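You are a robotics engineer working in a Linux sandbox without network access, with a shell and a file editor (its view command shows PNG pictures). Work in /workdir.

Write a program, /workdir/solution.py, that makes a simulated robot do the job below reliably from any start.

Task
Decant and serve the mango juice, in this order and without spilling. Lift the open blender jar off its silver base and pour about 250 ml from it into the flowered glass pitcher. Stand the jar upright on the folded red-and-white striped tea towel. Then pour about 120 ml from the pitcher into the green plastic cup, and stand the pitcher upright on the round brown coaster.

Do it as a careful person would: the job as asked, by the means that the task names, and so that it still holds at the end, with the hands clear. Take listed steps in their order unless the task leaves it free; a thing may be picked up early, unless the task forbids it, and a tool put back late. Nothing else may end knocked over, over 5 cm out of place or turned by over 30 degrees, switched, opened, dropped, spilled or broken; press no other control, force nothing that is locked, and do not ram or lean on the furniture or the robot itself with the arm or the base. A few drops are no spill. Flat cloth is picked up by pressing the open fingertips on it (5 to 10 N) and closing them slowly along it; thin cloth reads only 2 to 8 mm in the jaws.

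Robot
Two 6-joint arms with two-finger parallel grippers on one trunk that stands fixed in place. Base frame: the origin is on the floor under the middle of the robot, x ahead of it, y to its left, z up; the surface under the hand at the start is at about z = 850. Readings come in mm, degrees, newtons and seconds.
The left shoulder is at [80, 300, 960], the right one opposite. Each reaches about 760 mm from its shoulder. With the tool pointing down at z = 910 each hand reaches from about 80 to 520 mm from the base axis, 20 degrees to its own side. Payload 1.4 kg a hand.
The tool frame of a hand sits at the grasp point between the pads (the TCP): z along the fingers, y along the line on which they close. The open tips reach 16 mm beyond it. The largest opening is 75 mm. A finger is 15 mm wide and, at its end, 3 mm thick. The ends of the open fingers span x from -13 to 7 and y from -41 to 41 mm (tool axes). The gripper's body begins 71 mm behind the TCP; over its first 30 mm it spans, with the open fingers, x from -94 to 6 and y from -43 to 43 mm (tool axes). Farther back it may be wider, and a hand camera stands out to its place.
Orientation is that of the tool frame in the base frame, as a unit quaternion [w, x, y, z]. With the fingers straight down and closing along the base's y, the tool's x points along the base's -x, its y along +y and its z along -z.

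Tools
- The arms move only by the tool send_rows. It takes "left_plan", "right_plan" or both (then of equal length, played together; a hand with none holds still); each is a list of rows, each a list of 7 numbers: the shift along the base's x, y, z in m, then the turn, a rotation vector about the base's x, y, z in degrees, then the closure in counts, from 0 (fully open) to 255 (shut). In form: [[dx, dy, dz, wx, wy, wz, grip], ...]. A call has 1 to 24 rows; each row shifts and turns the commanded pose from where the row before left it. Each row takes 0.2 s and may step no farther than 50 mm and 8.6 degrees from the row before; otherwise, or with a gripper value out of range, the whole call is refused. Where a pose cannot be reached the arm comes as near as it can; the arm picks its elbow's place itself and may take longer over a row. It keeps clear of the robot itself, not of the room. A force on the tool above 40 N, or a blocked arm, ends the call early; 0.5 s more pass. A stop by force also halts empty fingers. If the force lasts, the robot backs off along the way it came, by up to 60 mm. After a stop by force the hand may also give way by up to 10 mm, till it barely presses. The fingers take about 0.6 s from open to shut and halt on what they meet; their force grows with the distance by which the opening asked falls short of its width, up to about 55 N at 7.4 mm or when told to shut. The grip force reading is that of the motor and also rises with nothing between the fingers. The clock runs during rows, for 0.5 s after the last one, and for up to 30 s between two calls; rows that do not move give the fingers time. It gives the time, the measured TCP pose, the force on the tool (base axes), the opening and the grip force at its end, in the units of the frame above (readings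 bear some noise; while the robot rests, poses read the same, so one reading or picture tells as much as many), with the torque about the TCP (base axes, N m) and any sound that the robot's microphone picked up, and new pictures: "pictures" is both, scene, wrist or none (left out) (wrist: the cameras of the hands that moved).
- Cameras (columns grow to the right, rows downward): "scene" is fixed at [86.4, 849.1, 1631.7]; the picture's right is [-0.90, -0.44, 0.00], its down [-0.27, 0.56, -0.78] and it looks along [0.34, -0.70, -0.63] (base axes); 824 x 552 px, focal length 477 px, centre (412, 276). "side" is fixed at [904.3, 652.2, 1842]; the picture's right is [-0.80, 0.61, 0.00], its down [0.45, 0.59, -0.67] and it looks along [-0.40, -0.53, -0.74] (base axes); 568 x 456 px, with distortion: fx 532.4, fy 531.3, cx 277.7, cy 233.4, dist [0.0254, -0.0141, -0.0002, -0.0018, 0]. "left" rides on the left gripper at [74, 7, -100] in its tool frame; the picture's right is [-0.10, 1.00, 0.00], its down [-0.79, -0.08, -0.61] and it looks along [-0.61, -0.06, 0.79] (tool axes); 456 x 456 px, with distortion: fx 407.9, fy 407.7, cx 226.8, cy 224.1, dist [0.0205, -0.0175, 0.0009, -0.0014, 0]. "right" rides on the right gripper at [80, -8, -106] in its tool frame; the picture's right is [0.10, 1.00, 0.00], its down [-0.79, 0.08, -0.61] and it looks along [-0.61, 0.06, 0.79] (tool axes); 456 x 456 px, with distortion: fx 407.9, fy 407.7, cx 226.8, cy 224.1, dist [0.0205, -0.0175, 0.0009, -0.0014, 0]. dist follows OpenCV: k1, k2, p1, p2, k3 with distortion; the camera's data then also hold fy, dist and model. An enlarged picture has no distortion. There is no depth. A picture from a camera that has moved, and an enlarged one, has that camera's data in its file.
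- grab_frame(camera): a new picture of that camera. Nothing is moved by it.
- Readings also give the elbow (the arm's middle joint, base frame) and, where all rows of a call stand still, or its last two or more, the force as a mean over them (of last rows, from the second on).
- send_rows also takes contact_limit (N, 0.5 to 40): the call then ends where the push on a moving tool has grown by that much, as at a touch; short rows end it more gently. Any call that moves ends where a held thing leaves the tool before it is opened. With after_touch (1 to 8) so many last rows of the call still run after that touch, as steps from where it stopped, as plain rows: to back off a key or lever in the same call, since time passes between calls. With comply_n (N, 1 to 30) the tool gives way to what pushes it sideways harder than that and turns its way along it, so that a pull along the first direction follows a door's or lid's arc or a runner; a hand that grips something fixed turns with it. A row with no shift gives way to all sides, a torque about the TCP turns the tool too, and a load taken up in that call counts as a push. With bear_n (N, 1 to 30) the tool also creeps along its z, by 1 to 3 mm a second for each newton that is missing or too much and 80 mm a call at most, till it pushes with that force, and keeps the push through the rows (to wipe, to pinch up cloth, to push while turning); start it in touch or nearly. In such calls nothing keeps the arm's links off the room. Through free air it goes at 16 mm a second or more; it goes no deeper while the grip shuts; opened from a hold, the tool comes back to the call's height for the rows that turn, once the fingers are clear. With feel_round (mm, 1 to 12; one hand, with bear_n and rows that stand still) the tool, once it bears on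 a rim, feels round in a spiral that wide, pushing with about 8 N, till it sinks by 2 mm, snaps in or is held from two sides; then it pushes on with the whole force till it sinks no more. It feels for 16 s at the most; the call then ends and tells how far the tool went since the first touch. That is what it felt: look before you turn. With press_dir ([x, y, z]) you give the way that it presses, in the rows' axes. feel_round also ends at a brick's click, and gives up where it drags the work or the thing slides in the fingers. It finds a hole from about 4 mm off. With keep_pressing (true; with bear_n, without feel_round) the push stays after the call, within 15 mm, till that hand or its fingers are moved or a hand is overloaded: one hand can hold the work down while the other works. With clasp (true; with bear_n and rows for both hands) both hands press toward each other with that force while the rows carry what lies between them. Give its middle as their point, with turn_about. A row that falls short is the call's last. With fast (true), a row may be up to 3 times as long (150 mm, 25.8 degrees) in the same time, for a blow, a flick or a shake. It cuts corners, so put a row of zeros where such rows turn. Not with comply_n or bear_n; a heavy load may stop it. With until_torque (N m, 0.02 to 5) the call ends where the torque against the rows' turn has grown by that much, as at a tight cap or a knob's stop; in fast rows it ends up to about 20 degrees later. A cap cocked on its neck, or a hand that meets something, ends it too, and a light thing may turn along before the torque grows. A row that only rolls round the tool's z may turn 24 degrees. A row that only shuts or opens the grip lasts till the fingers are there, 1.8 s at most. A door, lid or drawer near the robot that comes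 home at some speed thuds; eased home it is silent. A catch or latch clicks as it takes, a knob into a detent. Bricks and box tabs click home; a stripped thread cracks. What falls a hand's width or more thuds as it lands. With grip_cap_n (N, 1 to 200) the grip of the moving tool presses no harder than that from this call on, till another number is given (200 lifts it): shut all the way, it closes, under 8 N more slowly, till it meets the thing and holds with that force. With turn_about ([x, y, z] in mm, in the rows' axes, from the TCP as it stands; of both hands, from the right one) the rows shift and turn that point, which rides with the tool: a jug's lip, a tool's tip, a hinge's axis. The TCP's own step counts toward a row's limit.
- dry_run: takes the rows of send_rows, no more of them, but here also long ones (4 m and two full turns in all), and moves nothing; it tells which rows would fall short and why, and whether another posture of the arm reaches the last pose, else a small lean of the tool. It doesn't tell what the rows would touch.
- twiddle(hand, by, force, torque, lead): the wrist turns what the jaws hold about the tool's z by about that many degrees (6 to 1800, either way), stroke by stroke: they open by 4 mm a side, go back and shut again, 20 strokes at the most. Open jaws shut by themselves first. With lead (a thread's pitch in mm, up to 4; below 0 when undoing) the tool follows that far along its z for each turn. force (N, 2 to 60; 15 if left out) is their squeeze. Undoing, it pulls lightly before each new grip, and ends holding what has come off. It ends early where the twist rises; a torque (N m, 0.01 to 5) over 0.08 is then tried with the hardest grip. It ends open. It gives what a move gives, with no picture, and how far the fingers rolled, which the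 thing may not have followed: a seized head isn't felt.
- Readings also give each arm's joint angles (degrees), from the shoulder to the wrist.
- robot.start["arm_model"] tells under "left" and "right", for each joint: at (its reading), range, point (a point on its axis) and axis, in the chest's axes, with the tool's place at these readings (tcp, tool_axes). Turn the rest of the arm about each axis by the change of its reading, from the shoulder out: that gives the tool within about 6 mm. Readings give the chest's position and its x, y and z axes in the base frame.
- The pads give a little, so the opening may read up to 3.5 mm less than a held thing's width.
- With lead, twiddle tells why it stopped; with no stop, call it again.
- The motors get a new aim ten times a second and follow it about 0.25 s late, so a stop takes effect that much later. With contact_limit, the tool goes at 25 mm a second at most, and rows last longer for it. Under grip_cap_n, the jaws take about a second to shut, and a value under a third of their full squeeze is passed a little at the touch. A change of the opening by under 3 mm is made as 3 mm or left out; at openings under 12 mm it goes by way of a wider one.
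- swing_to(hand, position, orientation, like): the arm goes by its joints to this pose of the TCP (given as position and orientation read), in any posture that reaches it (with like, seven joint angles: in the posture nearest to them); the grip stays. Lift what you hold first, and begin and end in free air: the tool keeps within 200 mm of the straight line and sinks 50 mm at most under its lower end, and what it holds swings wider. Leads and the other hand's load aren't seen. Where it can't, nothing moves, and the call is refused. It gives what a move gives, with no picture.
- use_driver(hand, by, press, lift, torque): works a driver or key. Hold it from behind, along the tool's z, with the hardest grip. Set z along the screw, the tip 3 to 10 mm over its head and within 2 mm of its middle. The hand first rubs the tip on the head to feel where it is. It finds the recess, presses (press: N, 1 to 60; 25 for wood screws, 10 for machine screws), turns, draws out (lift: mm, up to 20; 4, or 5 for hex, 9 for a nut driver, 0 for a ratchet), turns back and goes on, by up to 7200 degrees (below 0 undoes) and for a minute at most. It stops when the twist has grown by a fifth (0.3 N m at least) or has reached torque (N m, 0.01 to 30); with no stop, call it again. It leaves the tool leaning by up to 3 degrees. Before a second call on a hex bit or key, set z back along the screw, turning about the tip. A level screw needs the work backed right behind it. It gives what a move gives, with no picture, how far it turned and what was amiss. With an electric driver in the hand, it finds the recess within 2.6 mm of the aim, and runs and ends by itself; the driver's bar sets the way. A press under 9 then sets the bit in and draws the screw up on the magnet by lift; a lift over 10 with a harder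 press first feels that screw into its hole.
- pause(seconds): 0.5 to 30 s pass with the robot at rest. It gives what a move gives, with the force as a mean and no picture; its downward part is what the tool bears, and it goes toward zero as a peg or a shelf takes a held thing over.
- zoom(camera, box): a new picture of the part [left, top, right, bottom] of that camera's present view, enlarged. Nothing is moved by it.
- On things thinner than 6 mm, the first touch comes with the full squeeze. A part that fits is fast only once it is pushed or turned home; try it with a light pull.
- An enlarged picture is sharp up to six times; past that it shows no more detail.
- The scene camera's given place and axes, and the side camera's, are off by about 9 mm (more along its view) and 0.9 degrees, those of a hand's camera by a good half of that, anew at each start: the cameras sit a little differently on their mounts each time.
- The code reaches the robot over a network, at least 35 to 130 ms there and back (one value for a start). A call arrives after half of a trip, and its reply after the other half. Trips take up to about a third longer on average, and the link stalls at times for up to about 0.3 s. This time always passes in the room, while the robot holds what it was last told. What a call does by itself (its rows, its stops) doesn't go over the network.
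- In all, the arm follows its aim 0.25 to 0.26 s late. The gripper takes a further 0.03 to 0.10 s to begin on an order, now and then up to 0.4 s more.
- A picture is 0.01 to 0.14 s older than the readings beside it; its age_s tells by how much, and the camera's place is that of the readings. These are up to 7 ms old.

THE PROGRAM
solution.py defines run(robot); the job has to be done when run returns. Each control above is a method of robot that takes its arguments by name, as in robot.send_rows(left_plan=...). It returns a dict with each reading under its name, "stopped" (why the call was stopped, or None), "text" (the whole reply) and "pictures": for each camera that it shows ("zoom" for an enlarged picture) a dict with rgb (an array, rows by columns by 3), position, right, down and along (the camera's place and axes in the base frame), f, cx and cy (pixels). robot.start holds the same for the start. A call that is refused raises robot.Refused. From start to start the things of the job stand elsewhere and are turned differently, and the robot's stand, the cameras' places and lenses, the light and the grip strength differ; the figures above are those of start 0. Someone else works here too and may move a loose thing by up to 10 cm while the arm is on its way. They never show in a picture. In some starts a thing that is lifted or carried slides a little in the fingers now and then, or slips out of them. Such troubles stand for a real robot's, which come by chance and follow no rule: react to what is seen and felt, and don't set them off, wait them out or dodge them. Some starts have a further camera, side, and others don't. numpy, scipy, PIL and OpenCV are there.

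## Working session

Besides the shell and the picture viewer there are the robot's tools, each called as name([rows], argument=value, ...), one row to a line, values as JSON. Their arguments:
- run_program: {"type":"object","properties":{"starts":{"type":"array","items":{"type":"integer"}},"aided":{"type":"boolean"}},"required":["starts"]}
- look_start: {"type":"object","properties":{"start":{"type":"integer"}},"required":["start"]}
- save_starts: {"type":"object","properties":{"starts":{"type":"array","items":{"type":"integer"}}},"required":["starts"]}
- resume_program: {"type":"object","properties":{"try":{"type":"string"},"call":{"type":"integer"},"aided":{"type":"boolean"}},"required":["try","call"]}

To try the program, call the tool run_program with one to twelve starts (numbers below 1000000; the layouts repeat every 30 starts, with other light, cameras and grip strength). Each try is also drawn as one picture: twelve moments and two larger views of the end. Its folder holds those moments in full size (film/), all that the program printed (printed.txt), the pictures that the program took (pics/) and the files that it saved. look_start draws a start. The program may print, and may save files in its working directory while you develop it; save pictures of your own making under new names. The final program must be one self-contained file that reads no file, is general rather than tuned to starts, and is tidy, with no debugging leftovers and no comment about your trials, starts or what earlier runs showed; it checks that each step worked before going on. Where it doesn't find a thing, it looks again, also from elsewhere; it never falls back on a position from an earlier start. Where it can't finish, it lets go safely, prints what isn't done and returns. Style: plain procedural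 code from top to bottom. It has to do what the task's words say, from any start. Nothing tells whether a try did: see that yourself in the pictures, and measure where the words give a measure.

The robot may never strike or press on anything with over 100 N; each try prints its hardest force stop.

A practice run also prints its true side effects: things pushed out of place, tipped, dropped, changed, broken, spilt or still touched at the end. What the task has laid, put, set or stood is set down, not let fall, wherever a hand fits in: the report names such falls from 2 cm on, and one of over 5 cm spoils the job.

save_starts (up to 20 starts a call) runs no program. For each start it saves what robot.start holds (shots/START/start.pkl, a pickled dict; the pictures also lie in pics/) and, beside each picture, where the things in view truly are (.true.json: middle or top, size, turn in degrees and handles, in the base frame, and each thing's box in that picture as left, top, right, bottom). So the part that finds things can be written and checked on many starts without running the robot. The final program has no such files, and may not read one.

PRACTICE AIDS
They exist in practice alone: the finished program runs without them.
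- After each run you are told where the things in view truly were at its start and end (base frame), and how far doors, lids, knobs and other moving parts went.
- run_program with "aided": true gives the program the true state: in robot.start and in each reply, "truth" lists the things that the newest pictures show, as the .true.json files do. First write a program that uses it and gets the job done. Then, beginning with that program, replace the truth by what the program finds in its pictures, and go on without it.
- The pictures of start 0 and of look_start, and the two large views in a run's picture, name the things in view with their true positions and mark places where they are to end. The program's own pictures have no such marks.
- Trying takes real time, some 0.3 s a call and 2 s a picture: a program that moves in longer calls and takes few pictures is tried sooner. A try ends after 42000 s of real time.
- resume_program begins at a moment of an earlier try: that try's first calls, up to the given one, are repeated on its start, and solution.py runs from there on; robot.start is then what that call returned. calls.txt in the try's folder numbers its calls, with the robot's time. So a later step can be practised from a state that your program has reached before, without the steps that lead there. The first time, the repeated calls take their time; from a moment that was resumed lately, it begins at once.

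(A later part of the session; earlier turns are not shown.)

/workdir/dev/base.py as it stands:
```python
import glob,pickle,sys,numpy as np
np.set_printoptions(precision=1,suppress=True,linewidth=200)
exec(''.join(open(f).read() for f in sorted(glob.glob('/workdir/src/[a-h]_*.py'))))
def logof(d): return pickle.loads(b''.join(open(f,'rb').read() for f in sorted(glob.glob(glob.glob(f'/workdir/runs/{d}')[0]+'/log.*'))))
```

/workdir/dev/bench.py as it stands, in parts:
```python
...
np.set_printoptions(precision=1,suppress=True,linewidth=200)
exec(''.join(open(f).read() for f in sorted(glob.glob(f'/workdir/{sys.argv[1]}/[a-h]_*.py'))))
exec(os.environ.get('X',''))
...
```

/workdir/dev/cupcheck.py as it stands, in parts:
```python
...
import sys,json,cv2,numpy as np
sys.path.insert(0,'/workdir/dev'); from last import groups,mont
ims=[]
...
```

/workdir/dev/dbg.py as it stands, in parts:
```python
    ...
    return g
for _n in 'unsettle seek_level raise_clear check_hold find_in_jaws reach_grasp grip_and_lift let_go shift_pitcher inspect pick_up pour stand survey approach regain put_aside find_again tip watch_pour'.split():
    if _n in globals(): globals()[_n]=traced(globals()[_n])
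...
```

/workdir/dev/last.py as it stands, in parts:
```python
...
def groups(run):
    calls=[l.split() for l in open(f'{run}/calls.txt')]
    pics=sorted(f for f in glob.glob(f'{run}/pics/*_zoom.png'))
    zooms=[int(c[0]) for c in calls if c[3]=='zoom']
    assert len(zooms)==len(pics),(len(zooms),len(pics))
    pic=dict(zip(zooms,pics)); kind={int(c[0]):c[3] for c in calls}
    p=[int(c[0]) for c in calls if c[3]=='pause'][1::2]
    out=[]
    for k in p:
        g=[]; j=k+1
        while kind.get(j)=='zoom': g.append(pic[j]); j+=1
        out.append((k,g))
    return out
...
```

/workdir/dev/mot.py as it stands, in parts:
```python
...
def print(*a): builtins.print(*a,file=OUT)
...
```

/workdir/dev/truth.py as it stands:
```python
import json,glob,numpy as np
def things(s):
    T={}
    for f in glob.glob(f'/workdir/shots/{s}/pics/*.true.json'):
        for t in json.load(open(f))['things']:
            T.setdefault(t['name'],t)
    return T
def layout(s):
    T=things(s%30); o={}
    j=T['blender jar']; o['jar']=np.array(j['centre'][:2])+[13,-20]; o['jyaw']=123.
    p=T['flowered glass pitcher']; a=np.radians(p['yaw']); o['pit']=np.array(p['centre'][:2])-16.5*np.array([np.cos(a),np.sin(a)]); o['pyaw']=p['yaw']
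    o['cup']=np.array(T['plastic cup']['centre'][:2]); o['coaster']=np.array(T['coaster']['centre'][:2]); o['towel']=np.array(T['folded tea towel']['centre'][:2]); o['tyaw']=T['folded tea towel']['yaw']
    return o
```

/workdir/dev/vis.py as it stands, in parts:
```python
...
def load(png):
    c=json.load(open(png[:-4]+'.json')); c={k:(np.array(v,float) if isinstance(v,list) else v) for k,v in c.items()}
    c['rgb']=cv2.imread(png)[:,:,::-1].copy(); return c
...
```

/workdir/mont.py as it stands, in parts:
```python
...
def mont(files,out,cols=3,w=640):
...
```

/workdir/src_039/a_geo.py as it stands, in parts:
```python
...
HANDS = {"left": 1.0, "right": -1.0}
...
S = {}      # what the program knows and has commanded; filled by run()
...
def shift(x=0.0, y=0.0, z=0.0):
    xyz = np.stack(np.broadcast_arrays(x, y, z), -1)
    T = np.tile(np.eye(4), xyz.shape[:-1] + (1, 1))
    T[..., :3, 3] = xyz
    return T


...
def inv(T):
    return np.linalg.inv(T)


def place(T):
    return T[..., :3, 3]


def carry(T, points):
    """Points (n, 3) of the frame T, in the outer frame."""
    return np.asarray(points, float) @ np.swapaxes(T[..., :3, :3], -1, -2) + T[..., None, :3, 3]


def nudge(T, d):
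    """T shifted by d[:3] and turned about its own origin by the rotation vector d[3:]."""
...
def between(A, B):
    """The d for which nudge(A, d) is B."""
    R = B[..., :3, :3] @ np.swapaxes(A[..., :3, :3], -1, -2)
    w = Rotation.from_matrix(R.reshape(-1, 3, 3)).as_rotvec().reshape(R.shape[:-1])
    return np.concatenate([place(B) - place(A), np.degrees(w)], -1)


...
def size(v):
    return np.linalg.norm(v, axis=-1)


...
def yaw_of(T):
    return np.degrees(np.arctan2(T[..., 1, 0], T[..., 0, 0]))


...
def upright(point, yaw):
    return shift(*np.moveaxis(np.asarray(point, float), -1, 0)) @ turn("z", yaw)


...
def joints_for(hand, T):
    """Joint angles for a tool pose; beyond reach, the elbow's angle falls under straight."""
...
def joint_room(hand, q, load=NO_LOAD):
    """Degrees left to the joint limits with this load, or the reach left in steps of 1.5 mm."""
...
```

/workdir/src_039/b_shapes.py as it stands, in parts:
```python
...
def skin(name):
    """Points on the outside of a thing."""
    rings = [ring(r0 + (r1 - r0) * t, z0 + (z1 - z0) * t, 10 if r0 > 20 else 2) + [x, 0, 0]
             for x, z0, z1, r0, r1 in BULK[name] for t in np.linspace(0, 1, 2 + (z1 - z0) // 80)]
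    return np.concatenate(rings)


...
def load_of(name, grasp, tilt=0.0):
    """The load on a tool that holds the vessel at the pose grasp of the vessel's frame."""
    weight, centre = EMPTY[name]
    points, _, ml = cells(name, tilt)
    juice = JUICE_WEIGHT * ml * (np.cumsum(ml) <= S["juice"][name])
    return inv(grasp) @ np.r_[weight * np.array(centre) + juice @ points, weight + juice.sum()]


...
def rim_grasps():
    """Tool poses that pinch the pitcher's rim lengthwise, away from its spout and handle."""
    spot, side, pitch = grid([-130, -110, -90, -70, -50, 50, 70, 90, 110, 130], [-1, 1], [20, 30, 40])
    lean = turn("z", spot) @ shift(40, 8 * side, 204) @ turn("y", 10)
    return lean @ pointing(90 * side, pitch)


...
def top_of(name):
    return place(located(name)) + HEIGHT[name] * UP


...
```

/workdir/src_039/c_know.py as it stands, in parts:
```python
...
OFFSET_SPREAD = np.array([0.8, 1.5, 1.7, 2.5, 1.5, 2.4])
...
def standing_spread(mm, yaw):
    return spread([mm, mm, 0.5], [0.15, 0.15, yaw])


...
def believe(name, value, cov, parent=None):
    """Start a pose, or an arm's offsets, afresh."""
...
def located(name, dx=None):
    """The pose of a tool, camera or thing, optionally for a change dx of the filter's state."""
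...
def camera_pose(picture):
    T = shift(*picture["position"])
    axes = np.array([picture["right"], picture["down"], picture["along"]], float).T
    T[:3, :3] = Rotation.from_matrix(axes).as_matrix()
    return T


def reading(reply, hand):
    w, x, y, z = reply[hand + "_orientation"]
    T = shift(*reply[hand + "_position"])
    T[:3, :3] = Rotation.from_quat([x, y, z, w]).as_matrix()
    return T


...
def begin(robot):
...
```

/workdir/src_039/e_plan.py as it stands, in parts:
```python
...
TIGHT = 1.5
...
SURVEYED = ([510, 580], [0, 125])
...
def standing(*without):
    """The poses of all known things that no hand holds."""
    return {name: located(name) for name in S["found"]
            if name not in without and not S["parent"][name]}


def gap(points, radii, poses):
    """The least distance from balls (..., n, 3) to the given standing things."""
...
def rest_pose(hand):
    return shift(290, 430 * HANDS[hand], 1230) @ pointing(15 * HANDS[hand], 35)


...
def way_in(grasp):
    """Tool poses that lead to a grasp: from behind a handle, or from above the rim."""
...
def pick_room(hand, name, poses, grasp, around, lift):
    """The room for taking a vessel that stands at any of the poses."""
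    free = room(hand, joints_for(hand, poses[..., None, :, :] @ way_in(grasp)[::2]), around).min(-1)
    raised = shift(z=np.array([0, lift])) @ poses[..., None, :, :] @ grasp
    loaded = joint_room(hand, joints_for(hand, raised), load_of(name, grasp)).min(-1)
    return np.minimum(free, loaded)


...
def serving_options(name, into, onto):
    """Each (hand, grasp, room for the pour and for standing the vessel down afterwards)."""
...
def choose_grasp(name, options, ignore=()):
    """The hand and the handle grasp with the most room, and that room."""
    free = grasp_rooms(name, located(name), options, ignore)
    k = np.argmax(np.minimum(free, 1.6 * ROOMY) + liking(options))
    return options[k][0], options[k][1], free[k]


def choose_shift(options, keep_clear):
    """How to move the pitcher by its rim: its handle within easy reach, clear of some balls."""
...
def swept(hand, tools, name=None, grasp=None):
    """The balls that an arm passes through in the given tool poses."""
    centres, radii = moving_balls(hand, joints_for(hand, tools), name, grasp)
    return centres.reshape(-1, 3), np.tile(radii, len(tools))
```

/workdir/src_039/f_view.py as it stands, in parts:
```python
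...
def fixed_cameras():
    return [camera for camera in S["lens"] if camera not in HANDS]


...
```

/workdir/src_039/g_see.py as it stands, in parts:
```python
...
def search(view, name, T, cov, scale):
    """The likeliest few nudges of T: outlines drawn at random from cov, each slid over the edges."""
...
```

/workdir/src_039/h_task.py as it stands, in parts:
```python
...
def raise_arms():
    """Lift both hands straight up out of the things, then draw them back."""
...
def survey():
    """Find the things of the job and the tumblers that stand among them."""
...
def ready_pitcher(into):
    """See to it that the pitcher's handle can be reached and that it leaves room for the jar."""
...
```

```bash
cd /workdir && cp final_040.py solution.py && cat > dev/callpics.py <<'EOF'
# callpics.py RUN CALL... : the pictures of these calls of an unlogged run
import sys,glob,cv2,numpy as np,json
sys.path.insert(0,'/workdir'); from mont import mont
run=sys.argv[1]; calls=[l.split() for l in open(f'{run}/calls.txt')]
pic=dict(zip([int(c[0]) for c in calls if c[3]=='zoom'],sorted(glob.glob(f'{run}/pics/*_zoom.png')))); ims=[]; W=320
for k in map(int,sys.argv[2:]):
    im=cv2.imread(pic[k]); s=W/max(im.shape[:2]); im=cv2.resize(im,None,fx=s,fy=s,interpolation=cv2.INTER_AREA); o=np.zeros((W,W,3),np.uint8); o[:im.shape[0],:im.shape[1]]=im[:W,:W]
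    cv2.putText(o,f"{k} {np.round(json.load(open(pic[k][:-4]+'.json'))['position']).astype(int).tolist()}",(3,14),0,0.5,(0,0,255),1); ims.append(o)
mont(ims,'v/m.jpg',6,W)
EOF
python dev/callpics.py runs/042_start79 76 77 78 87 88 89 91 92 93 101 102 103 128 129 130 139 140 141 143 144 145 153 154 155 179 180 181 193 194 195
```

```text
(no output)
```

View /workdir/v/m.jpg

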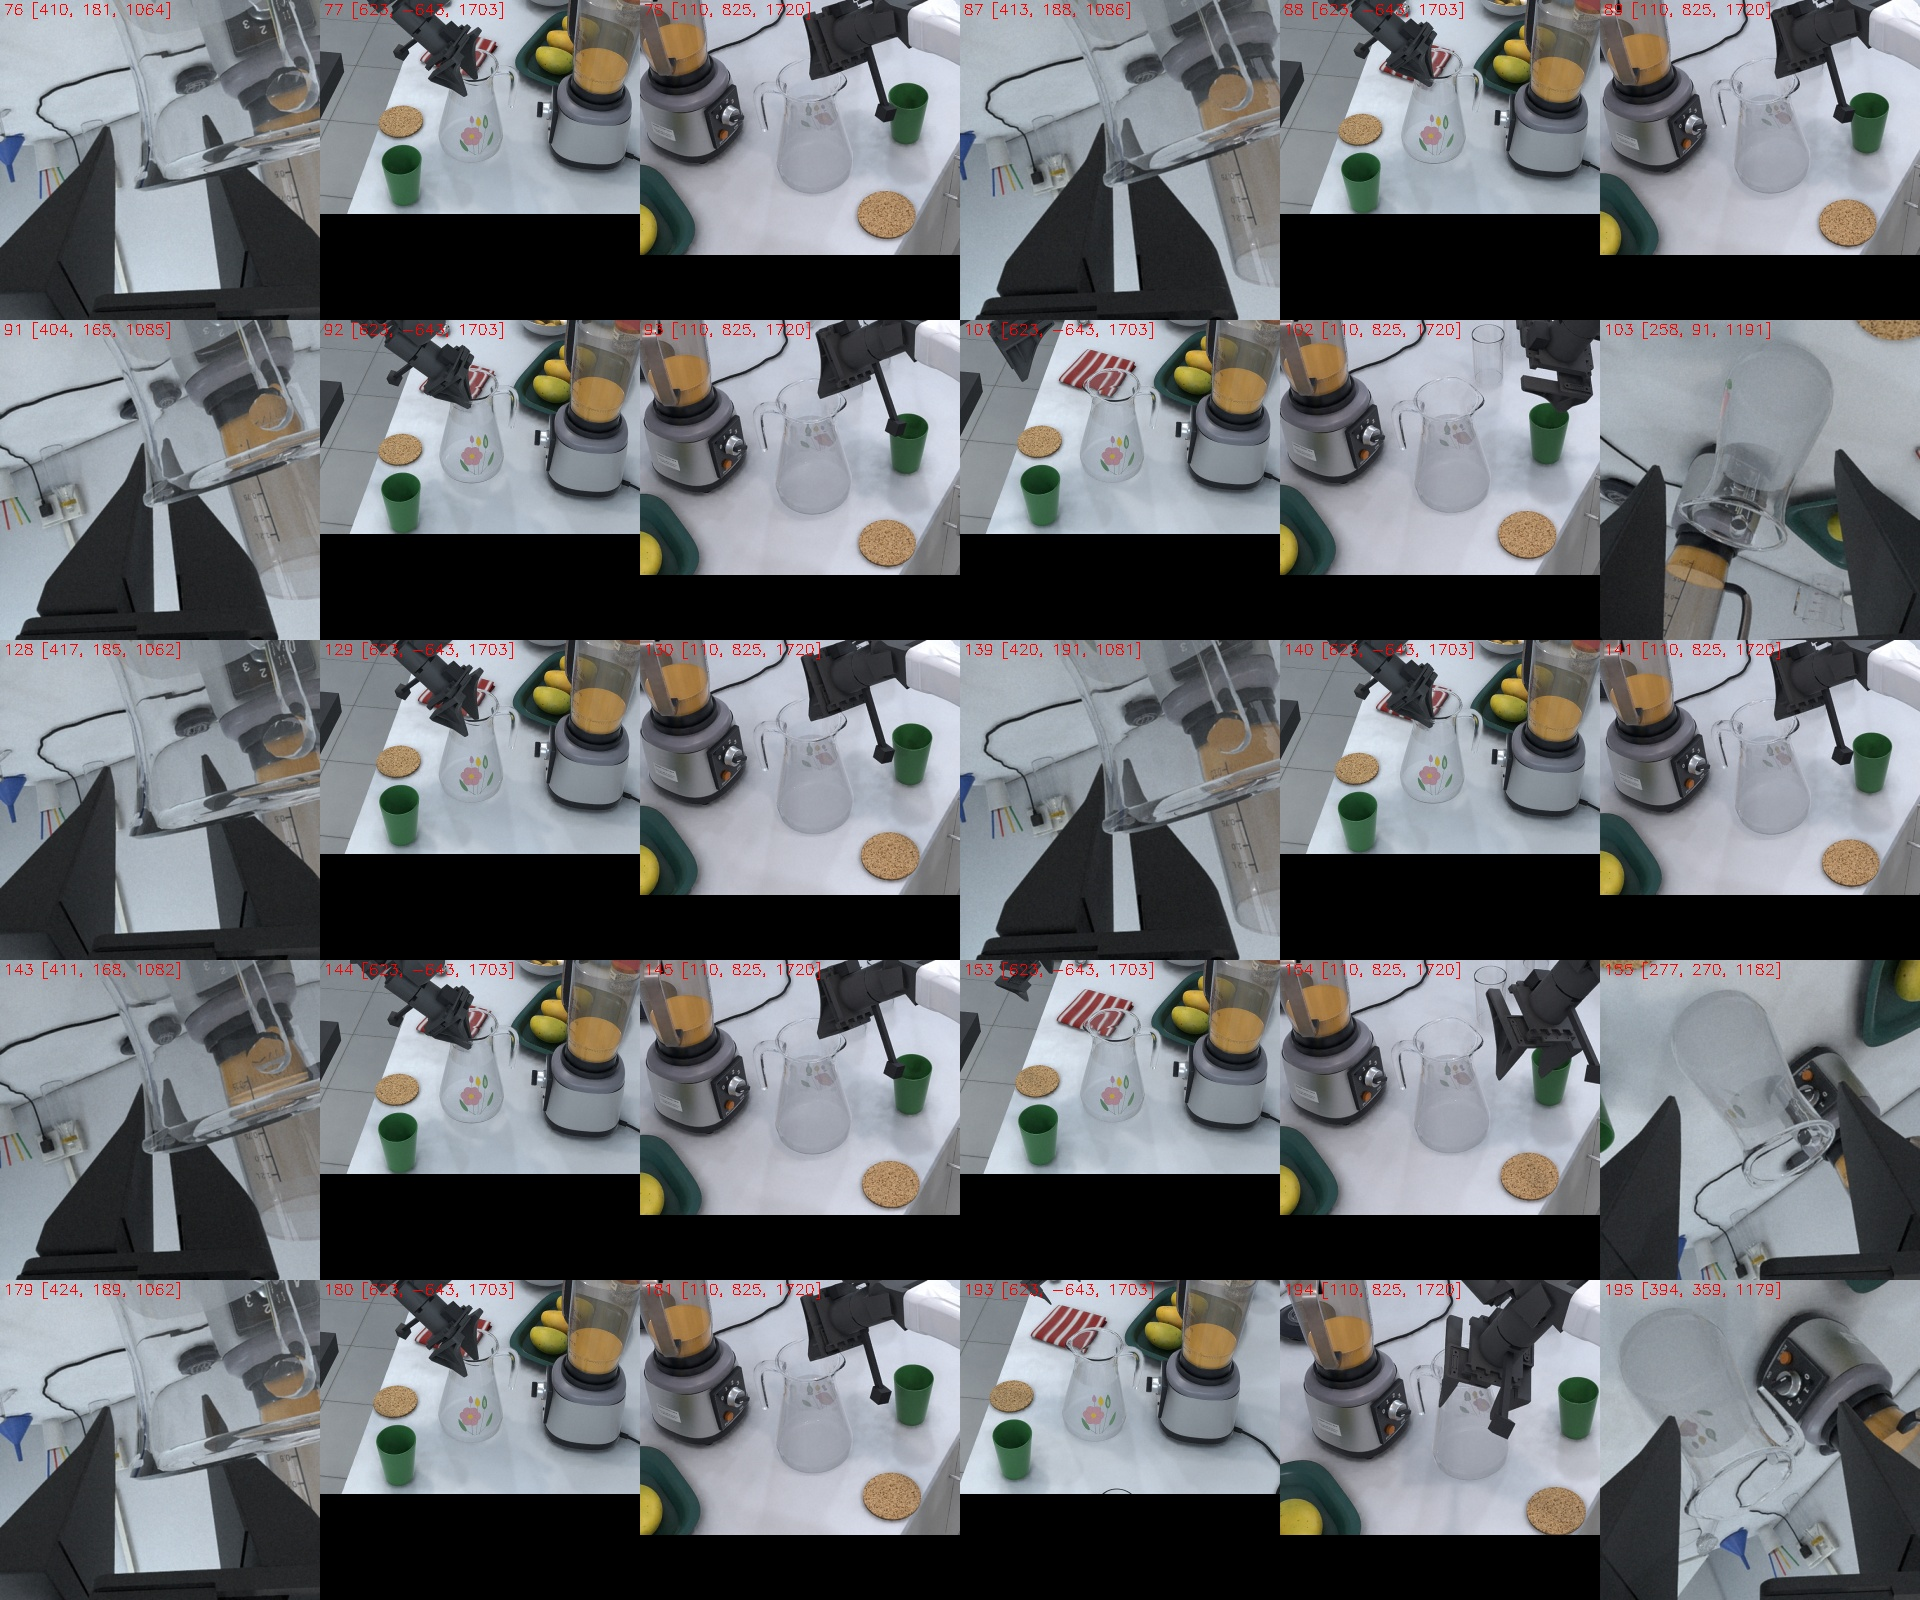

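```bash
cd /workdir && cat dev/fake.py | head -90; cat dev/lay.py | head -30; cat dev/ed.py
```

```text
"kinematic stand-in for the robot, to shake out the planning"
import sys,pickle,json,glob,os; sys.path.insert(0,'/workdir/dev')
for f in sorted(glob.glob('/workdir/src/[a-h]_*.py')): exec(compile(open(f).read(),f,'exec'))
from truth import things
class Fake:
    class Refused(Exception): pass
    def __init__(s,k):
        s.start=pickle.load(open(f'/workdir/shots/{k}/start.pkl','rb')); s.T=things(k); s.t=0; D['T']=s.T
    def reply(s):
        r={'stopped':None,'time_s':s.t}
        for h in HANDS:
            T=tool_at(h,S[h]['aim']); q=Rotation.from_matrix(T[:3,:3]).as_quat()
            r.update({h+'_position':place(T),h+'_orientation':[q[3],*q[:3]],h+'_gripper_width':max(S[h]['opening'],12),h+'_grip_force':50,h+'_joint angles':np.insert(S[h]['aim'],2,0)})
        return r
    def send_rows(s,**k):
        rows=k.get('left_plan') or k['right_plan']; s.t+=.2*len(rows)+.5
        return s.reply()
    def pause(s,seconds): s.t+=seconds; return s.reply()
    def zoom(s,camera,box): return dict(pictures={'zoom':dict(rgb=np.zeros((4,4,3),np.uint8))})
def check_fingers(h): pass
def recognised(n,v): return True
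def fit_to(*a): return dict(score=0,points=0)
def juice_in(n,v):
    if n=='cup' and 'LO' not in D['v']:
        D['v']+=' LO'
        for c,l in S['lens'].items():
            if c!=S['parent']['pitcher']: D['v']+=f" {c[:2]}{level_in(dict(l,camera=c,widths={h:S[h]['width'] for h in HANDS}),n)[2]:.0f}"
    return [(S['juice'][n],8)] if n!='cup' or os.environ.get('CUP','1')=='1' else []
def true(n): return pose_of_truth(n,D['T'][NAMES[n]])
def candidates(n,v,a,z):
    if n=='glass': return [(20,np.r_[place(true('jar'))[:2]+d,850]) for d in [(-155,-330),(-165,-450),(-150,-570),(-140,-700)]]
    return [(50,place(true(n)))]
def find_handle(n,v): S['pose'][n]=true(n); return True
exec(open('/workdir/dev/dbg.py').read()); D['replay']=True
@wrap
def w_send(f,h,P,L):
    n,g=holding(h); st=[x.name for x in traceback.extract_stack() if x.name in globals() and x.name[:2]!='w_']
    A=standing('towel','coaster','blender' if n=='jar' else '')
    if 'blender' not in S['found']: A={m:true(m) for m in('jar','pitcher','cup')}
    fr=room(h,np.array(P),A,n,g,NO_LOAD,other_arm(h)).min()
    if fr<0 and not {'reach_grasp','grip_and_lift','let_go'}&set(st): D['v']+=f"\n   tight {h} {fr:.1f} {joint_room(h,P).min():.1f} { {k:round(float(gap(*moving_balls(h,np.array(P),n,g),{k:T}).min())) for k,T in A.items()} } arm {ball_gap(*moving_balls(h,np.array(P),n,g),*other_arm(h)).min():.0f} {room(h,np.array(P),A,n,g,NO_LOAD,other_arm(h)).round()} {st[-6:-1]}"
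    if np.abs(np.diff(np.vstack([S[h]['aim'],P]),axis=0)).max()>15: D['v']+=f"\n   jump {h} {st[-6:-1]}"
    f(h,P,L)
@wrap
def w_move_to_look(f,h,P,e,d,b,avoid=None):
    r=f(h,P,e,d,b,avoid); C=located(h+' camera'); ray=P.mean(0)-place(C)
    if avoid or not r: D['v']+=f" | {h[0]} {r and ''}v{in_sight(h,C,P,b).mean():.2f} el{np.degrees(np.arcsin(-unit(ray)[2])):.0f} d{size(ray):.0f}"
    return r
@wrap
def w_route(f,h,g):
    try: return f(h,g)
    except GiveUp:
        n,gr=holding(h); Q=np.stack([S[h]['aim'],g]); D['v']+=f"\n  route fail {h} {room(h,Q,standing(),n,gr,NO_LOAD,other_arm(h)).round(1)} {headroom(h,Q).round(1)} {place(located(h)).round()} {place(tool_at(h,g)).round()} {[x.name for x in traceback.extract_stack() if x.name in globals() and x.name[:2]!='w_'][-4:]}"; raise
@wrap
def w_check_hold(f,h):
    sw=os.environ.get('SWING'); st=[x.name for x in traceback.extract_stack()]
    if sw:
        name,where,tipped,turned=sw.split(','); tipped,turned=float(tipped),float(turned)
        if S[h]['holds']==name and where in st and 'SW' not in D['v'] and not by_rim(S[h]['grasp']):
            D['v']+=' SW'; g=S[h]['grasp']
            S['pose'][name]=shift(7*min(abs(turned)/30,1),0,-DEPTH[name])@turn('y',tipped)@turn('x',turned*np.sign(g[1,2]))@shift(z=DEPTH[name])@inv(g)
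    return f(h)
@wrap
def w_let_go(f,h,spot,share):
    n=S[h]['holds']; t=tilt_of(located(n)); f(h,spot,share)
    if share: D['v']+=f" [down {n} share {share:.2f} tilt {t:.0f} off {size(place(located(n))-spot):.0f}]"
def job(k):
    D.update(v='',log=[],out=io.StringIO(),calls=0,pics=0); run(Fake(k)); o=D['out'].getvalue().splitlines()
    print(k,D['v'],[l.split(']')[1].strip() for l in o if '<' in l] or '','shift',sum('> shift' in l for l in o),o[-1].split('{')[0],flush=True)
if __name__=='__main__':
    from multiprocessing import Pool
    with Pool(2) as p: p.map(job,list(map(int,sys.argv[1:])),1)
import sys; sys.path.insert(0,'dev')
from truth import *
for s in range(30):
    o=layout(s); print(s,*[f"{k}={np.round(v).astype(int).tolist()}" for k,v in o.items() if k!='jyaw'])
def sub(path,*pairs):
    path='/workdir/'+path; s=open(path).read()
    for a,b in pairs:
        assert a in s,(path,a[:60]); s=s.replace(a,b)
    open(path,'w').write(s)
def cut(path,a,b,new):
    path='/workdir/'+path; s=open(path).read(); i=s.index(a); j=s.index(b,i) if b else len(s); open(path,'w').write(s[:i]+new+s[j:])
```

```bash
cd /workdir && cat dev/truth.py && cat > dev/shiftb.py <<'EOF'
# shiftb.py SRC MOVE SEEDS [LAYOUTS...] : the planning of the pitcher's shift on disturbed layouts
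import sys,glob,pickle,time,os; sys.path.insert(0,'/workdir/dev')
for f in sorted(glob.glob(f'/workdir/{sys.argv[1]}/[a-h]_*.py')): exec(compile(open(f).read(),f,'exec'))
from truth import things
NAMES={'jar':'blender jar','pitcher':'flowered glass pitcher','cup':'plastic cup','coaster':'coaster','towel':'folded tea towel'}
OFF={'jar':24,'pitcher':16.5}
class R: pass
def setup(k,seed,move):
    r=R(); r.start=pickle.load(open(f'/workdir/shots/{k}/start.pkl','rb')); begin(r); T=things(k); rng=np.random.default_rng([k,seed]); P={}
    for n,full in NAMES.items():
        t=T[full]; P[n]=upright([*t['centre'][:2],1000 if n=='jar' else 850],t['yaw'])@shift(-OFF.get(n,0))
    P['blender']=shift(z=-150)@P['jar']
    for j,d in enumerate([(-155,-330),(-165,-450),(-150,-570),(-140,-700)]): P[f'glass {j}']=upright(np.r_[place(P['jar'])[:2]+d,850],0)
    note=''; front=place(P['jar'])[0]-790+330
    if move:
        n=rng.choice(['pitcher','pitcher','cup','coaster','towel'])
        for _ in range(200):
            a=rng.uniform(0,6.283); d=rng.uniform(40,100); Q=shift(d*np.cos(a),d*np.sin(a))@P[n]
            if Q[0,3]>front+{'pitcher':70,'towel':80}.get(n,45) and gap(carry(Q,skin(n)),0.,{m:v for m,v in P.items() if m!=n})>8: P[n]=Q; note=f'{n}{np.round(d*np.array([np.cos(a),np.sin(a)])).astype(int).tolist()}'; break
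    common=rng.normal(size=2)*5
    for n,v in P.items():
        e=rng.normal(size=3)*[2.5,2.5,1.5]; believe(n,nudge(v,[*(e[:2]+common),0,0,0,e[2]*(n!='blender')]),standing_spread(1,1)); S['found'].append(n)
    for h in HANDS:
        S['pose'][h]=rng.normal(size=6)*OFFSET_SPREAD*.7; S[h]['aim']=joints_for(h,rest_pose(h)); S['read'][h]=S[h]['aim']-S['pose'][h]
    S['clutter']=SURVEYED; return rng,note
def job(a):
    k,seed=a; rng,note=setup(k,seed,int(sys.argv[2])); moves=[]; t0=time.process_time()
    def fake(*a):
        if len(a)==2: a=choose_shift(*a)
        hand,grasp,goal=a; d=between(located('pitcher'),goal); moves.append(hand[0]+str(np.round(d[[0,1,5]]).astype(int).tolist()))
        e=rng.normal(size=3)*[4,4,3]; S['pose']['pitcher']=nudge(goal,[e[0],e[1],0,0,0,e[2]])
    globals()['shift_pitcher']=fake
    try:
        ready_pitcher('cup'); j=choose_grasp('jar',serving_options('jar','pitcher','towel'))[2]
        S['pose']['jar']=upright(top_of('towel'),90); S['juice']['pitcher']=250; moves.append('|'); ready_pitcher('cup')
        p=choose_grasp('pitcher',serving_options('pitcher','cup','coaster'))[2]; res=f'jar {j:.1f} pitcher {p:.1f}'+(' FAIL' if min(j,p)<-3 else ' tight' if min(j,p)<TIGHT else '')
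    except GiveUp as x: res=f'FAIL {x}'
    print(k,seed,note,' '.join(moves).replace(', ',','),res,f'cpu {time.process_time()-t0:.0f}',flush=True)
if __name__=='__main__':
    from multiprocessing import Pool
    with Pool(2) as p: p.map(job,[(k,s) for k in list(map(int,sys.argv[4:])) or range(30) for s in range(int(sys.argv[3]))],1)
EOF
export OMP_NUM_THREADS=1; timeout 550 python dev/shiftb.py src 0 12 19
```

```text
import json,glob,numpy as np
def things(s):
    T={}
    for f in glob.glob(f'/workdir/shots/{s}/pics/*.true.json'):
        for t in json.load(open(f))['things']:
            T.setdefault(t['name'],t)
    return T
def layout(s):
    T=things(s%30); o={}
    j=T['blender jar']; o['jar']=np.array(j['centre'][:2])+[13,-20]; o['jyaw']=123.
    p=T['flowered glass pitcher']; a=np.radians(p['yaw']); o['pit']=np.array(p['centre'][:2])-16.5*np.array([np.cos(a),np.sin(a)]); o['pyaw']=p['yaw']
    o['cup']=np.array(T['plastic cup']['centre'][:2]); o['coaster']=np.array(T['coaster']['centre'][:2]); o['towel']=np.array(T['folded tea towel']['centre'][:2]); o['tyaw']=T['folded tea towel']['yaw']
    return o
19 0  l[-40,-60,-45] | jar 10.0 pitcher 6.9 cpu 5
19 1  l[-40,-60,0] | jar 9.3 pitcher 10.4 cpu 5
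19 2  l[-40,-60,0] | jar 10.0 pitcher 10.4 cpu 5
19 3  l[-40,-60,0] | jar 9.9 pitcher 10.4 cpu 5
19 4  l[-40,-60,0] | jar 10.0 pitcher 8.1 cpu 5
19 5  l[-40,-60,0] | jar 10.0 pitcher 6.8 cpu 5
19 6  l[-40,-60,0] | jar 9.9 pitcher 10.4 cpu 5
19 7  l[-40,-60,0] | jar 10.0 pitcher 10.1 cpu 5
19 8  l[-40,-60,0] | jar 9.2 pitcher 9.0 cpu 5
19 9  l[-40,-60,0] | jar 10.0 pitcher 10.4 cpu 5
19 10  l[-40,-60,0] | jar 10.0 pitcher 9.4 cpu 5
19 11  l[-40,0,60] | jar 10.0 pitcher 10.4 cpu 5
```

save_starts(starts=[79])

```text
shots/79: start.pkl, pics/000_scene.true.json, pics/000_right.true.json, pics/000_left.true.json, pics/000_side.true.json
```

```bash
cd /workdir && cat > dev/resurvey.py <<'EOF'
# resurvey.py SRC RUN... : put an unlogged run's own survey pictures through the program again
import sys,glob,pickle,json,os; sys.path.insert(0,'/workdir/dev')
for f in sorted(glob.glob(f'/workdir/{sys.argv[1]}/[a-h]_*.py')): exec(compile(open(f).read(),f,'exec'))
np.set_printoptions(precision=1,suppress=True,linewidth=200)
class Again:
    def __init__(s,run):
        s.start=pickle.load(open(f"/workdir/shots/{run.split('start')[1]}/start.pkl",'rb')); s.pics=sorted(glob.glob(f'{run}/pics/*_zoom.png'))
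        s.mount={h:inv(reading(s.start,h))@camera_pose(s.start['pictures'][h]) for h in HANDS}; s.q={h:np.delete(s.start[h+'_joint angles'],2) for h in HANDS}
    def send_rows(s,**k):
        h='left' if 'left_plan' in k else 'right'; s.q[h]=S[h]['aim']-S['pose'][h]; r={'stopped':None}
        for h in HANDS: r.update({h+'_gripper_width':75.,h+'_grip_force':0,h+'_joint angles':np.insert(s.q[h],2,0)})
        return r
    def which(s,c):
        for n in fixed_cameras():
            if size(np.subtract(c['position'],s.start['pictures'][n]['position']))<1: return n
        return 'hand'
    def zoom(s,camera,box):
        for k in range(6):
            f=s.pics[k]; c=json.load(open(f[:-4]+'.json'))
            if s.which(c)==(camera if camera not in HANDS else 'hand'): break
        s.pics.pop(k)
        if camera in HANDS:
            A=np.array([c['right'],c['down'],c['along']]).T; T=camera_pose(c)@inv(s.mount[camera]); s.q[camera]=joints_for(camera,T); S['read']=dict(S['read'],**{camera:s.q[camera]})
        return dict(pictures={'zoom':dict(c,rgb=cv2.imread(f)[...,::-1].copy(),file=f)})
_c=candidates
def candidates(n,v,*a):
    r=_c(n,v,*a); G['views']=v
    if n=='glass': print('  cand',n,[(round(s),*p[:2].round().astype(int).tolist()) for s,p in r[:12]])
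    return r
G={}
def job(run):
    begin(Again(run)); raise_arms(); survey(); print(run,{n:[*place(located(n))[:2].round().astype(int).tolist(),round(yaw_of(located(n)))] for n in S['found']},flush=True)
if __name__=='__main__':
    for run in sys.argv[2:]:
        job(run); o=serving_options('pitcher','cup','coaster'); h,g,fr=choose_grasp('jar',serving_options('jar','pitcher','towel'),['pitcher'])
        r=choose_shift(o,swept(h,located('jar')@way_in(g))); print('jar',fr,'shift',between(located('pitcher'),r[2]))
EOF
export OMP_NUM_THREADS=1; ls shots/79 && timeout 550 python dev/resurvey.py src runs/042_start79; grep "cand glass" runs/043_start79/out.txt runs/03[89]_*/out.txt | cut -c1-200
```

```text
pics
start.pkl
  cand glass [(65, 630, -139), (63, 620, -257), (42, 635, -380), (30, 645, -510), (9, 402, 42), (7, 308, 192), (5, 703, -439), (5, 681, 503)]
runs/042_start79 {'cup': [421, 13, 0], 'jar': [786, 196, 123], 'pitcher': [533, 170, 19], 'coaster': [368, 208, 0], 'towel': [466, 484, -20], 'blender': [786, 194, 123], 'glass 0': [629, -139, 0], 'glass 1': [619, -260, 0], 'glass 2': [633, -382, 0], 'glass 3': [643, -514, 0], 'glass 5': [308, 192, 0]}
jar 9.996955758473542 shift [0. 0. 0. 0. 0. 0.]
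runs/043_start79/out.txt:[45 t87]    cand glass [(65, 634, -138), (50, 624, -260), (44, 639, -382), (27, 647, -511), (5, 708, -436), (5, 685, 504)]
runs/038_start47/out.txt:[47 t96]    cand glass [(93, 639, -182), (71, 629, -304), (42, 645, -426), (23, 660, -557), (9, 782, 91), (7, 705, 102)]
runs/038_start49/out.txt:[46 t93]    cand glass [(70, 632, -135), (47, 621, -256), (35, 640, -375), (34, 643, -509), (7, 767, -768), (4, 437, 25)]
runs/038_start51/out.txt:[45 t94]    cand glass [(109, 633, -180), (78, 625, -300), (51, 639, -421), (32, 653, -548), (10, 413, -204), (5, 606, -370)]
runs/038_start54/out.txt:[50 t105]    cand glass [(100, 637, -180), (61, 629, -297), (51, 648, -417), (38, 660, -548), (10, 407, -206), (7, 757, 113)]
runs/039_start39/out.txt:[50 t97]    cand glass [(77, 622, -204), (63, 637, -328), (55, 633, -84), (45, 648, -457), (13, 412, -49), (9, 778, 625)]
runs/039_start42/out.txt:[45 t93]    cand glass [(92, 634, -180), (39, 626, -300), (38, 640, -423), (31, 652, -556), (8, 577, -592), (7, 296, -46)]
runs/039_start49/out.txt:[46 t93]    cand glass [(62, 632, -132), (45, 620, -254), (38, 646, -505), (35, 633, -375), (5, 442, 24), (5, 819, 237)]
runs/039_start55/out.txt:[45 t94]    cand glass [(69, 635, -254), (46, 661, -501), (42, 645, -134), (37, 650, -373), (10, 465, -118)]
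runs/039_start56/out.txt:[48 t104]    cand glass [(79, 641, -186), (51, 630, -309), (31, 645, -431), (16, 655, -563), (9, 336, 151), (7, 412, -146)]
runs/039_start58/out.txt:[46 t89]    cand glass [(88, 635, -182), (68, 624, -302), (49, 641, -423), (38, 652, -552), (19, 411, -110), (9, 732, -473)]
```

```bash
cd /workdir && python - <<'EOF'
import glob,re,sys,numpy as np
sys.path.insert(0,'dev'); from truth import layout
real=[[],[],[],[]]; false=[]
for f in sorted(glob.glob('runs/*/out.txt')):
    m=re.search(r'cand glass (.*)',open(f).read())
    if not m: continue
    L=layout(int(f.split('start')[1].split('/')[0])); C=eval(m.group(1)); G=L['jar']+np.array([(-155,-330),(-165,-450),(-150,-570),(-140,-700)]); got=[0]*4
    for s,x,y in C:
        d=np.hypot(*(G-[x,y]).T)
        if d.min()<35: got[d.argmin()]=max(s,got[d.argmin()])
        elif np.hypot(*(L['cup']-[x,y]))>70 and np.hypot(*(L['pit']-[x,y]))>90 and np.hypot(*(L['jar']-[x,y]))>130: false.append((s,x,y,f[5:8]))
    for k in range(4): real[k].append((got[k],f[5:8]))
for k in range(4): print('glass',k,len(real[k]),sorted(real[k])[:8])
print(sorted(false,reverse=True)[:24])
EOF
export OMP_NUM_THREADS=1; timeout 560 python dev/shiftb.py src 1 4 > v/shift_old.txt; grep -c . v/shift_old.txt; grep -E "FAIL|tight|\[0,0,0\]" v/shift_old.txt
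```

```text
glass 0 43 [(42, '039'), (43, '028'), (44, '026'), (46, '025'), (50, '028'), (52, '026'), (55, '039'), (59, '028')]
glass 1 43 [(30, '028'), (38, '025'), (38, '028'), (39, '039'), (44, '026'), (45, '026'), (45, '026'), (45, '039')]
glass 2 43 [(0, '026'), (16, '025'), (22, '026'), (24, '025'), (24, '026'), (29, '026'), (31, '026'), (31, '039')]
glass 3 43 [(0, '025'), (0, '026'), (0, '026'), (0, '026'), (5, '028'), (7, '026'), (16, '039'), (17, '026')]
[(13, 611, 361, '026'), (12, 840, -25, '026'), (10, 770, 169, '026'), (10, 769, -260, '028'), (10, 583, -610, '013'), (9, 822, 617, '026'), (9, 778, 625, '039'), (9, 732, -473, '039'), (9, 711, -186, '026'), (9, 587, -744, '025'), (9, 336, 151, '039'), (9, 302, 260, '028'), (8, 814, 160, '026'), (8, 775, 621, '028'), (8, 577, -592, '039'), (8, 291, -223, '028'), (8, 290, -53, '013'), (7, 767, -768, '038'), (7, 672, -509, '028'), (7, 658, 417, '028'), (7, 297, -46, '028'), (7, 296, -46, '039'), (6, 843, 488, '013'), (6, 716, 88, '028')]
120
11 1 pitcher[84, -45]  FAIL the pitcher is out of reach cpu 2
17 1 pitcher[64, -46]  FAIL the pitcher is out of reach cpu 2
18 1 towel[16, -46] l[-40,-60,45] | jar 0.8 pitcher 7.0 tight cpu 5
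```

```bash
cd /workdir && export OMP_NUM_THREADS=1; cat > dev/x_tmp.py <<'EOF'
import sys; sys.argv=['','src','1','1']; __name__='x'
exec(open('/workdir/dev/shiftb.py').read()); np.set_printoptions(precision=1,suppress=True,linewidth=200)
for k,s in((11,1),(17,1),(18,1)):
    setup(k,s,1); now=located('pitcher'); print(k,{n:place(located(n))[:2].round().tolist() for n in S['found']},yaw_of(now)); around=standing('pitcher')
    for h in HANDS:
        G=rim_grasps(); r=np.array([pick_room(h,'pitcher',now,g,around,20) for g in G]); j=np.array([joint_room(h,joints_for(h,now@way_in(g))).min() for g in G]); l=np.array([joint_room(h,joints_for(h,shift(z=20)@now@g),load_of('pitcher',g)) for g in G])
        o=np.argsort(-r)[:4]; print(' ',h,o,r[o],'joints',j[o],'loaded',l[o],'best joints',j.max())
    o=serving_options('pitcher','cup','coaster'); print('  handle',choose_grasp('pitcher',o)[::2])
EOF
python dev/x_tmp.py; python - <<'EOF'
exec(open('/workdir/dev/base.py').read())
for d in sorted(glob.glob('/workdir/runs/*/log.00')):
    run=d.split('/')[-2]; L=logof(run); last={}
    for e in L['log']:
        for t in e['reply'].get('truth') or []:
            n=t['name']
            if n in('flowered glass pitcher','plastic cup','coaster','folded tea towel'):
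                c=np.array(t['centre'])
                if n in last and size(c-last[n])>15 and abs(c[2]-last[n][2])<2 and t['tilt']<1 and not {'pour','stand','shift_pitcher','put_aside','grip_and_lift'}&set(e['stack'])  or (n in last and n!='flowered glass pitcher' and size(c-last[n])>15): print(run,e['call'],n,last[n],c,e['stack'][-5:])
                last[n]=c
print('checked',len(glob.glob('/workdir/runs/*/log.00')))
EOF
```

```text
11 {'jar': [795.0, 143.0], 'pitcher': [745.0, -73.0], 'cup': [506.0, -170.0], 'coaster': [430.0, 58.0], 'towel': [424.0, 248.0], 'blender': [800.0, 152.0], 'glass 0': [643.0, -184.0], 'glass 1': [633.0, -301.0], 'glass 2': [647.0, -423.0], 'glass 3': [660.0, -555.0]} 179.511786025311
  left [12 33  6 39] [-67.4 -68.  -69.9 -84.7] joints [-67.4 -68.  -69.9 -84.7] loaded [-59.3 -59.9 -61.8 -76.5] best joints -67.44904865216542
  right [24 45 39 18] [-25.1 -25.2 -32.4 -32.9] joints [-25.1 -25.2 -32.4 -32.9] loaded [-17.  -17.1 -24.1 -24.8] best joints -25.086275174788295
  handle ('right', np.float64(-17.50323721555227))
17 {'jar': [790.0, 165.0], 'pitcher': [725.0, -69.0], 'cup': [501.0, -131.0], 'coaster': [418.0, 182.0], 'towel': [453.0, 430.0], 'blender': [789.0, 154.0], 'glass 0': [636.0, -176.0], 'glass 1': [624.0, -288.0], 'glass 2': [642.0, -412.0], 'glass 3': [648.0, -540.0]} -8.76145213136838
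  left [42  3 48 36] [-52.3 -52.4 -61.3 -61.5] joints [-52.3 -52.4 -61.3 -61.5] loaded [-44.2 -44.3 -53.  -53.4] best joints -52.34973560798823
  right [15 54 21 48] [-16.  -16.4 -18.2 -31.1] joints [-16.  -16.4 -18.2 -31.1] loaded [ -7.9  -8.3 -10.1 -23. ] best joints -16.005676736910797
  handle ('right', np.float64(-126.72534796791349))
18 {'jar': [796.0, 93.0], 'pitcher': [598.0, 33.0], 'cup': [441.0, -105.0], 'coaster': [403.0, 36.0], 'towel': [503.0, 245.0], 'blender': [793.0, 97.0], 'glass 0': [639.0, -236.0], 'glass 1': [633.0, -355.0], 'glass 2': [647.0, -469.0], 'glass 3': [658.0, -603.0]} -94.21031849700624
  left [27 21 28 22] [43.9 28.1 18.6  6.4] joints [43.9 28.1 18.6  6.4] loaded [53.7 36.2 28.7 16.3] best joints 43.89013049010925
  right [ 0  6 33 12] [24.8 21.8  4.2  1.1] joints [24.8 21.8  4.2  1.1] loaded [33.6 30.7 12.2  9.4] best joints 24.80188904193852
  handle ('right', np.float64(1.583342394508304))
checked 11
```

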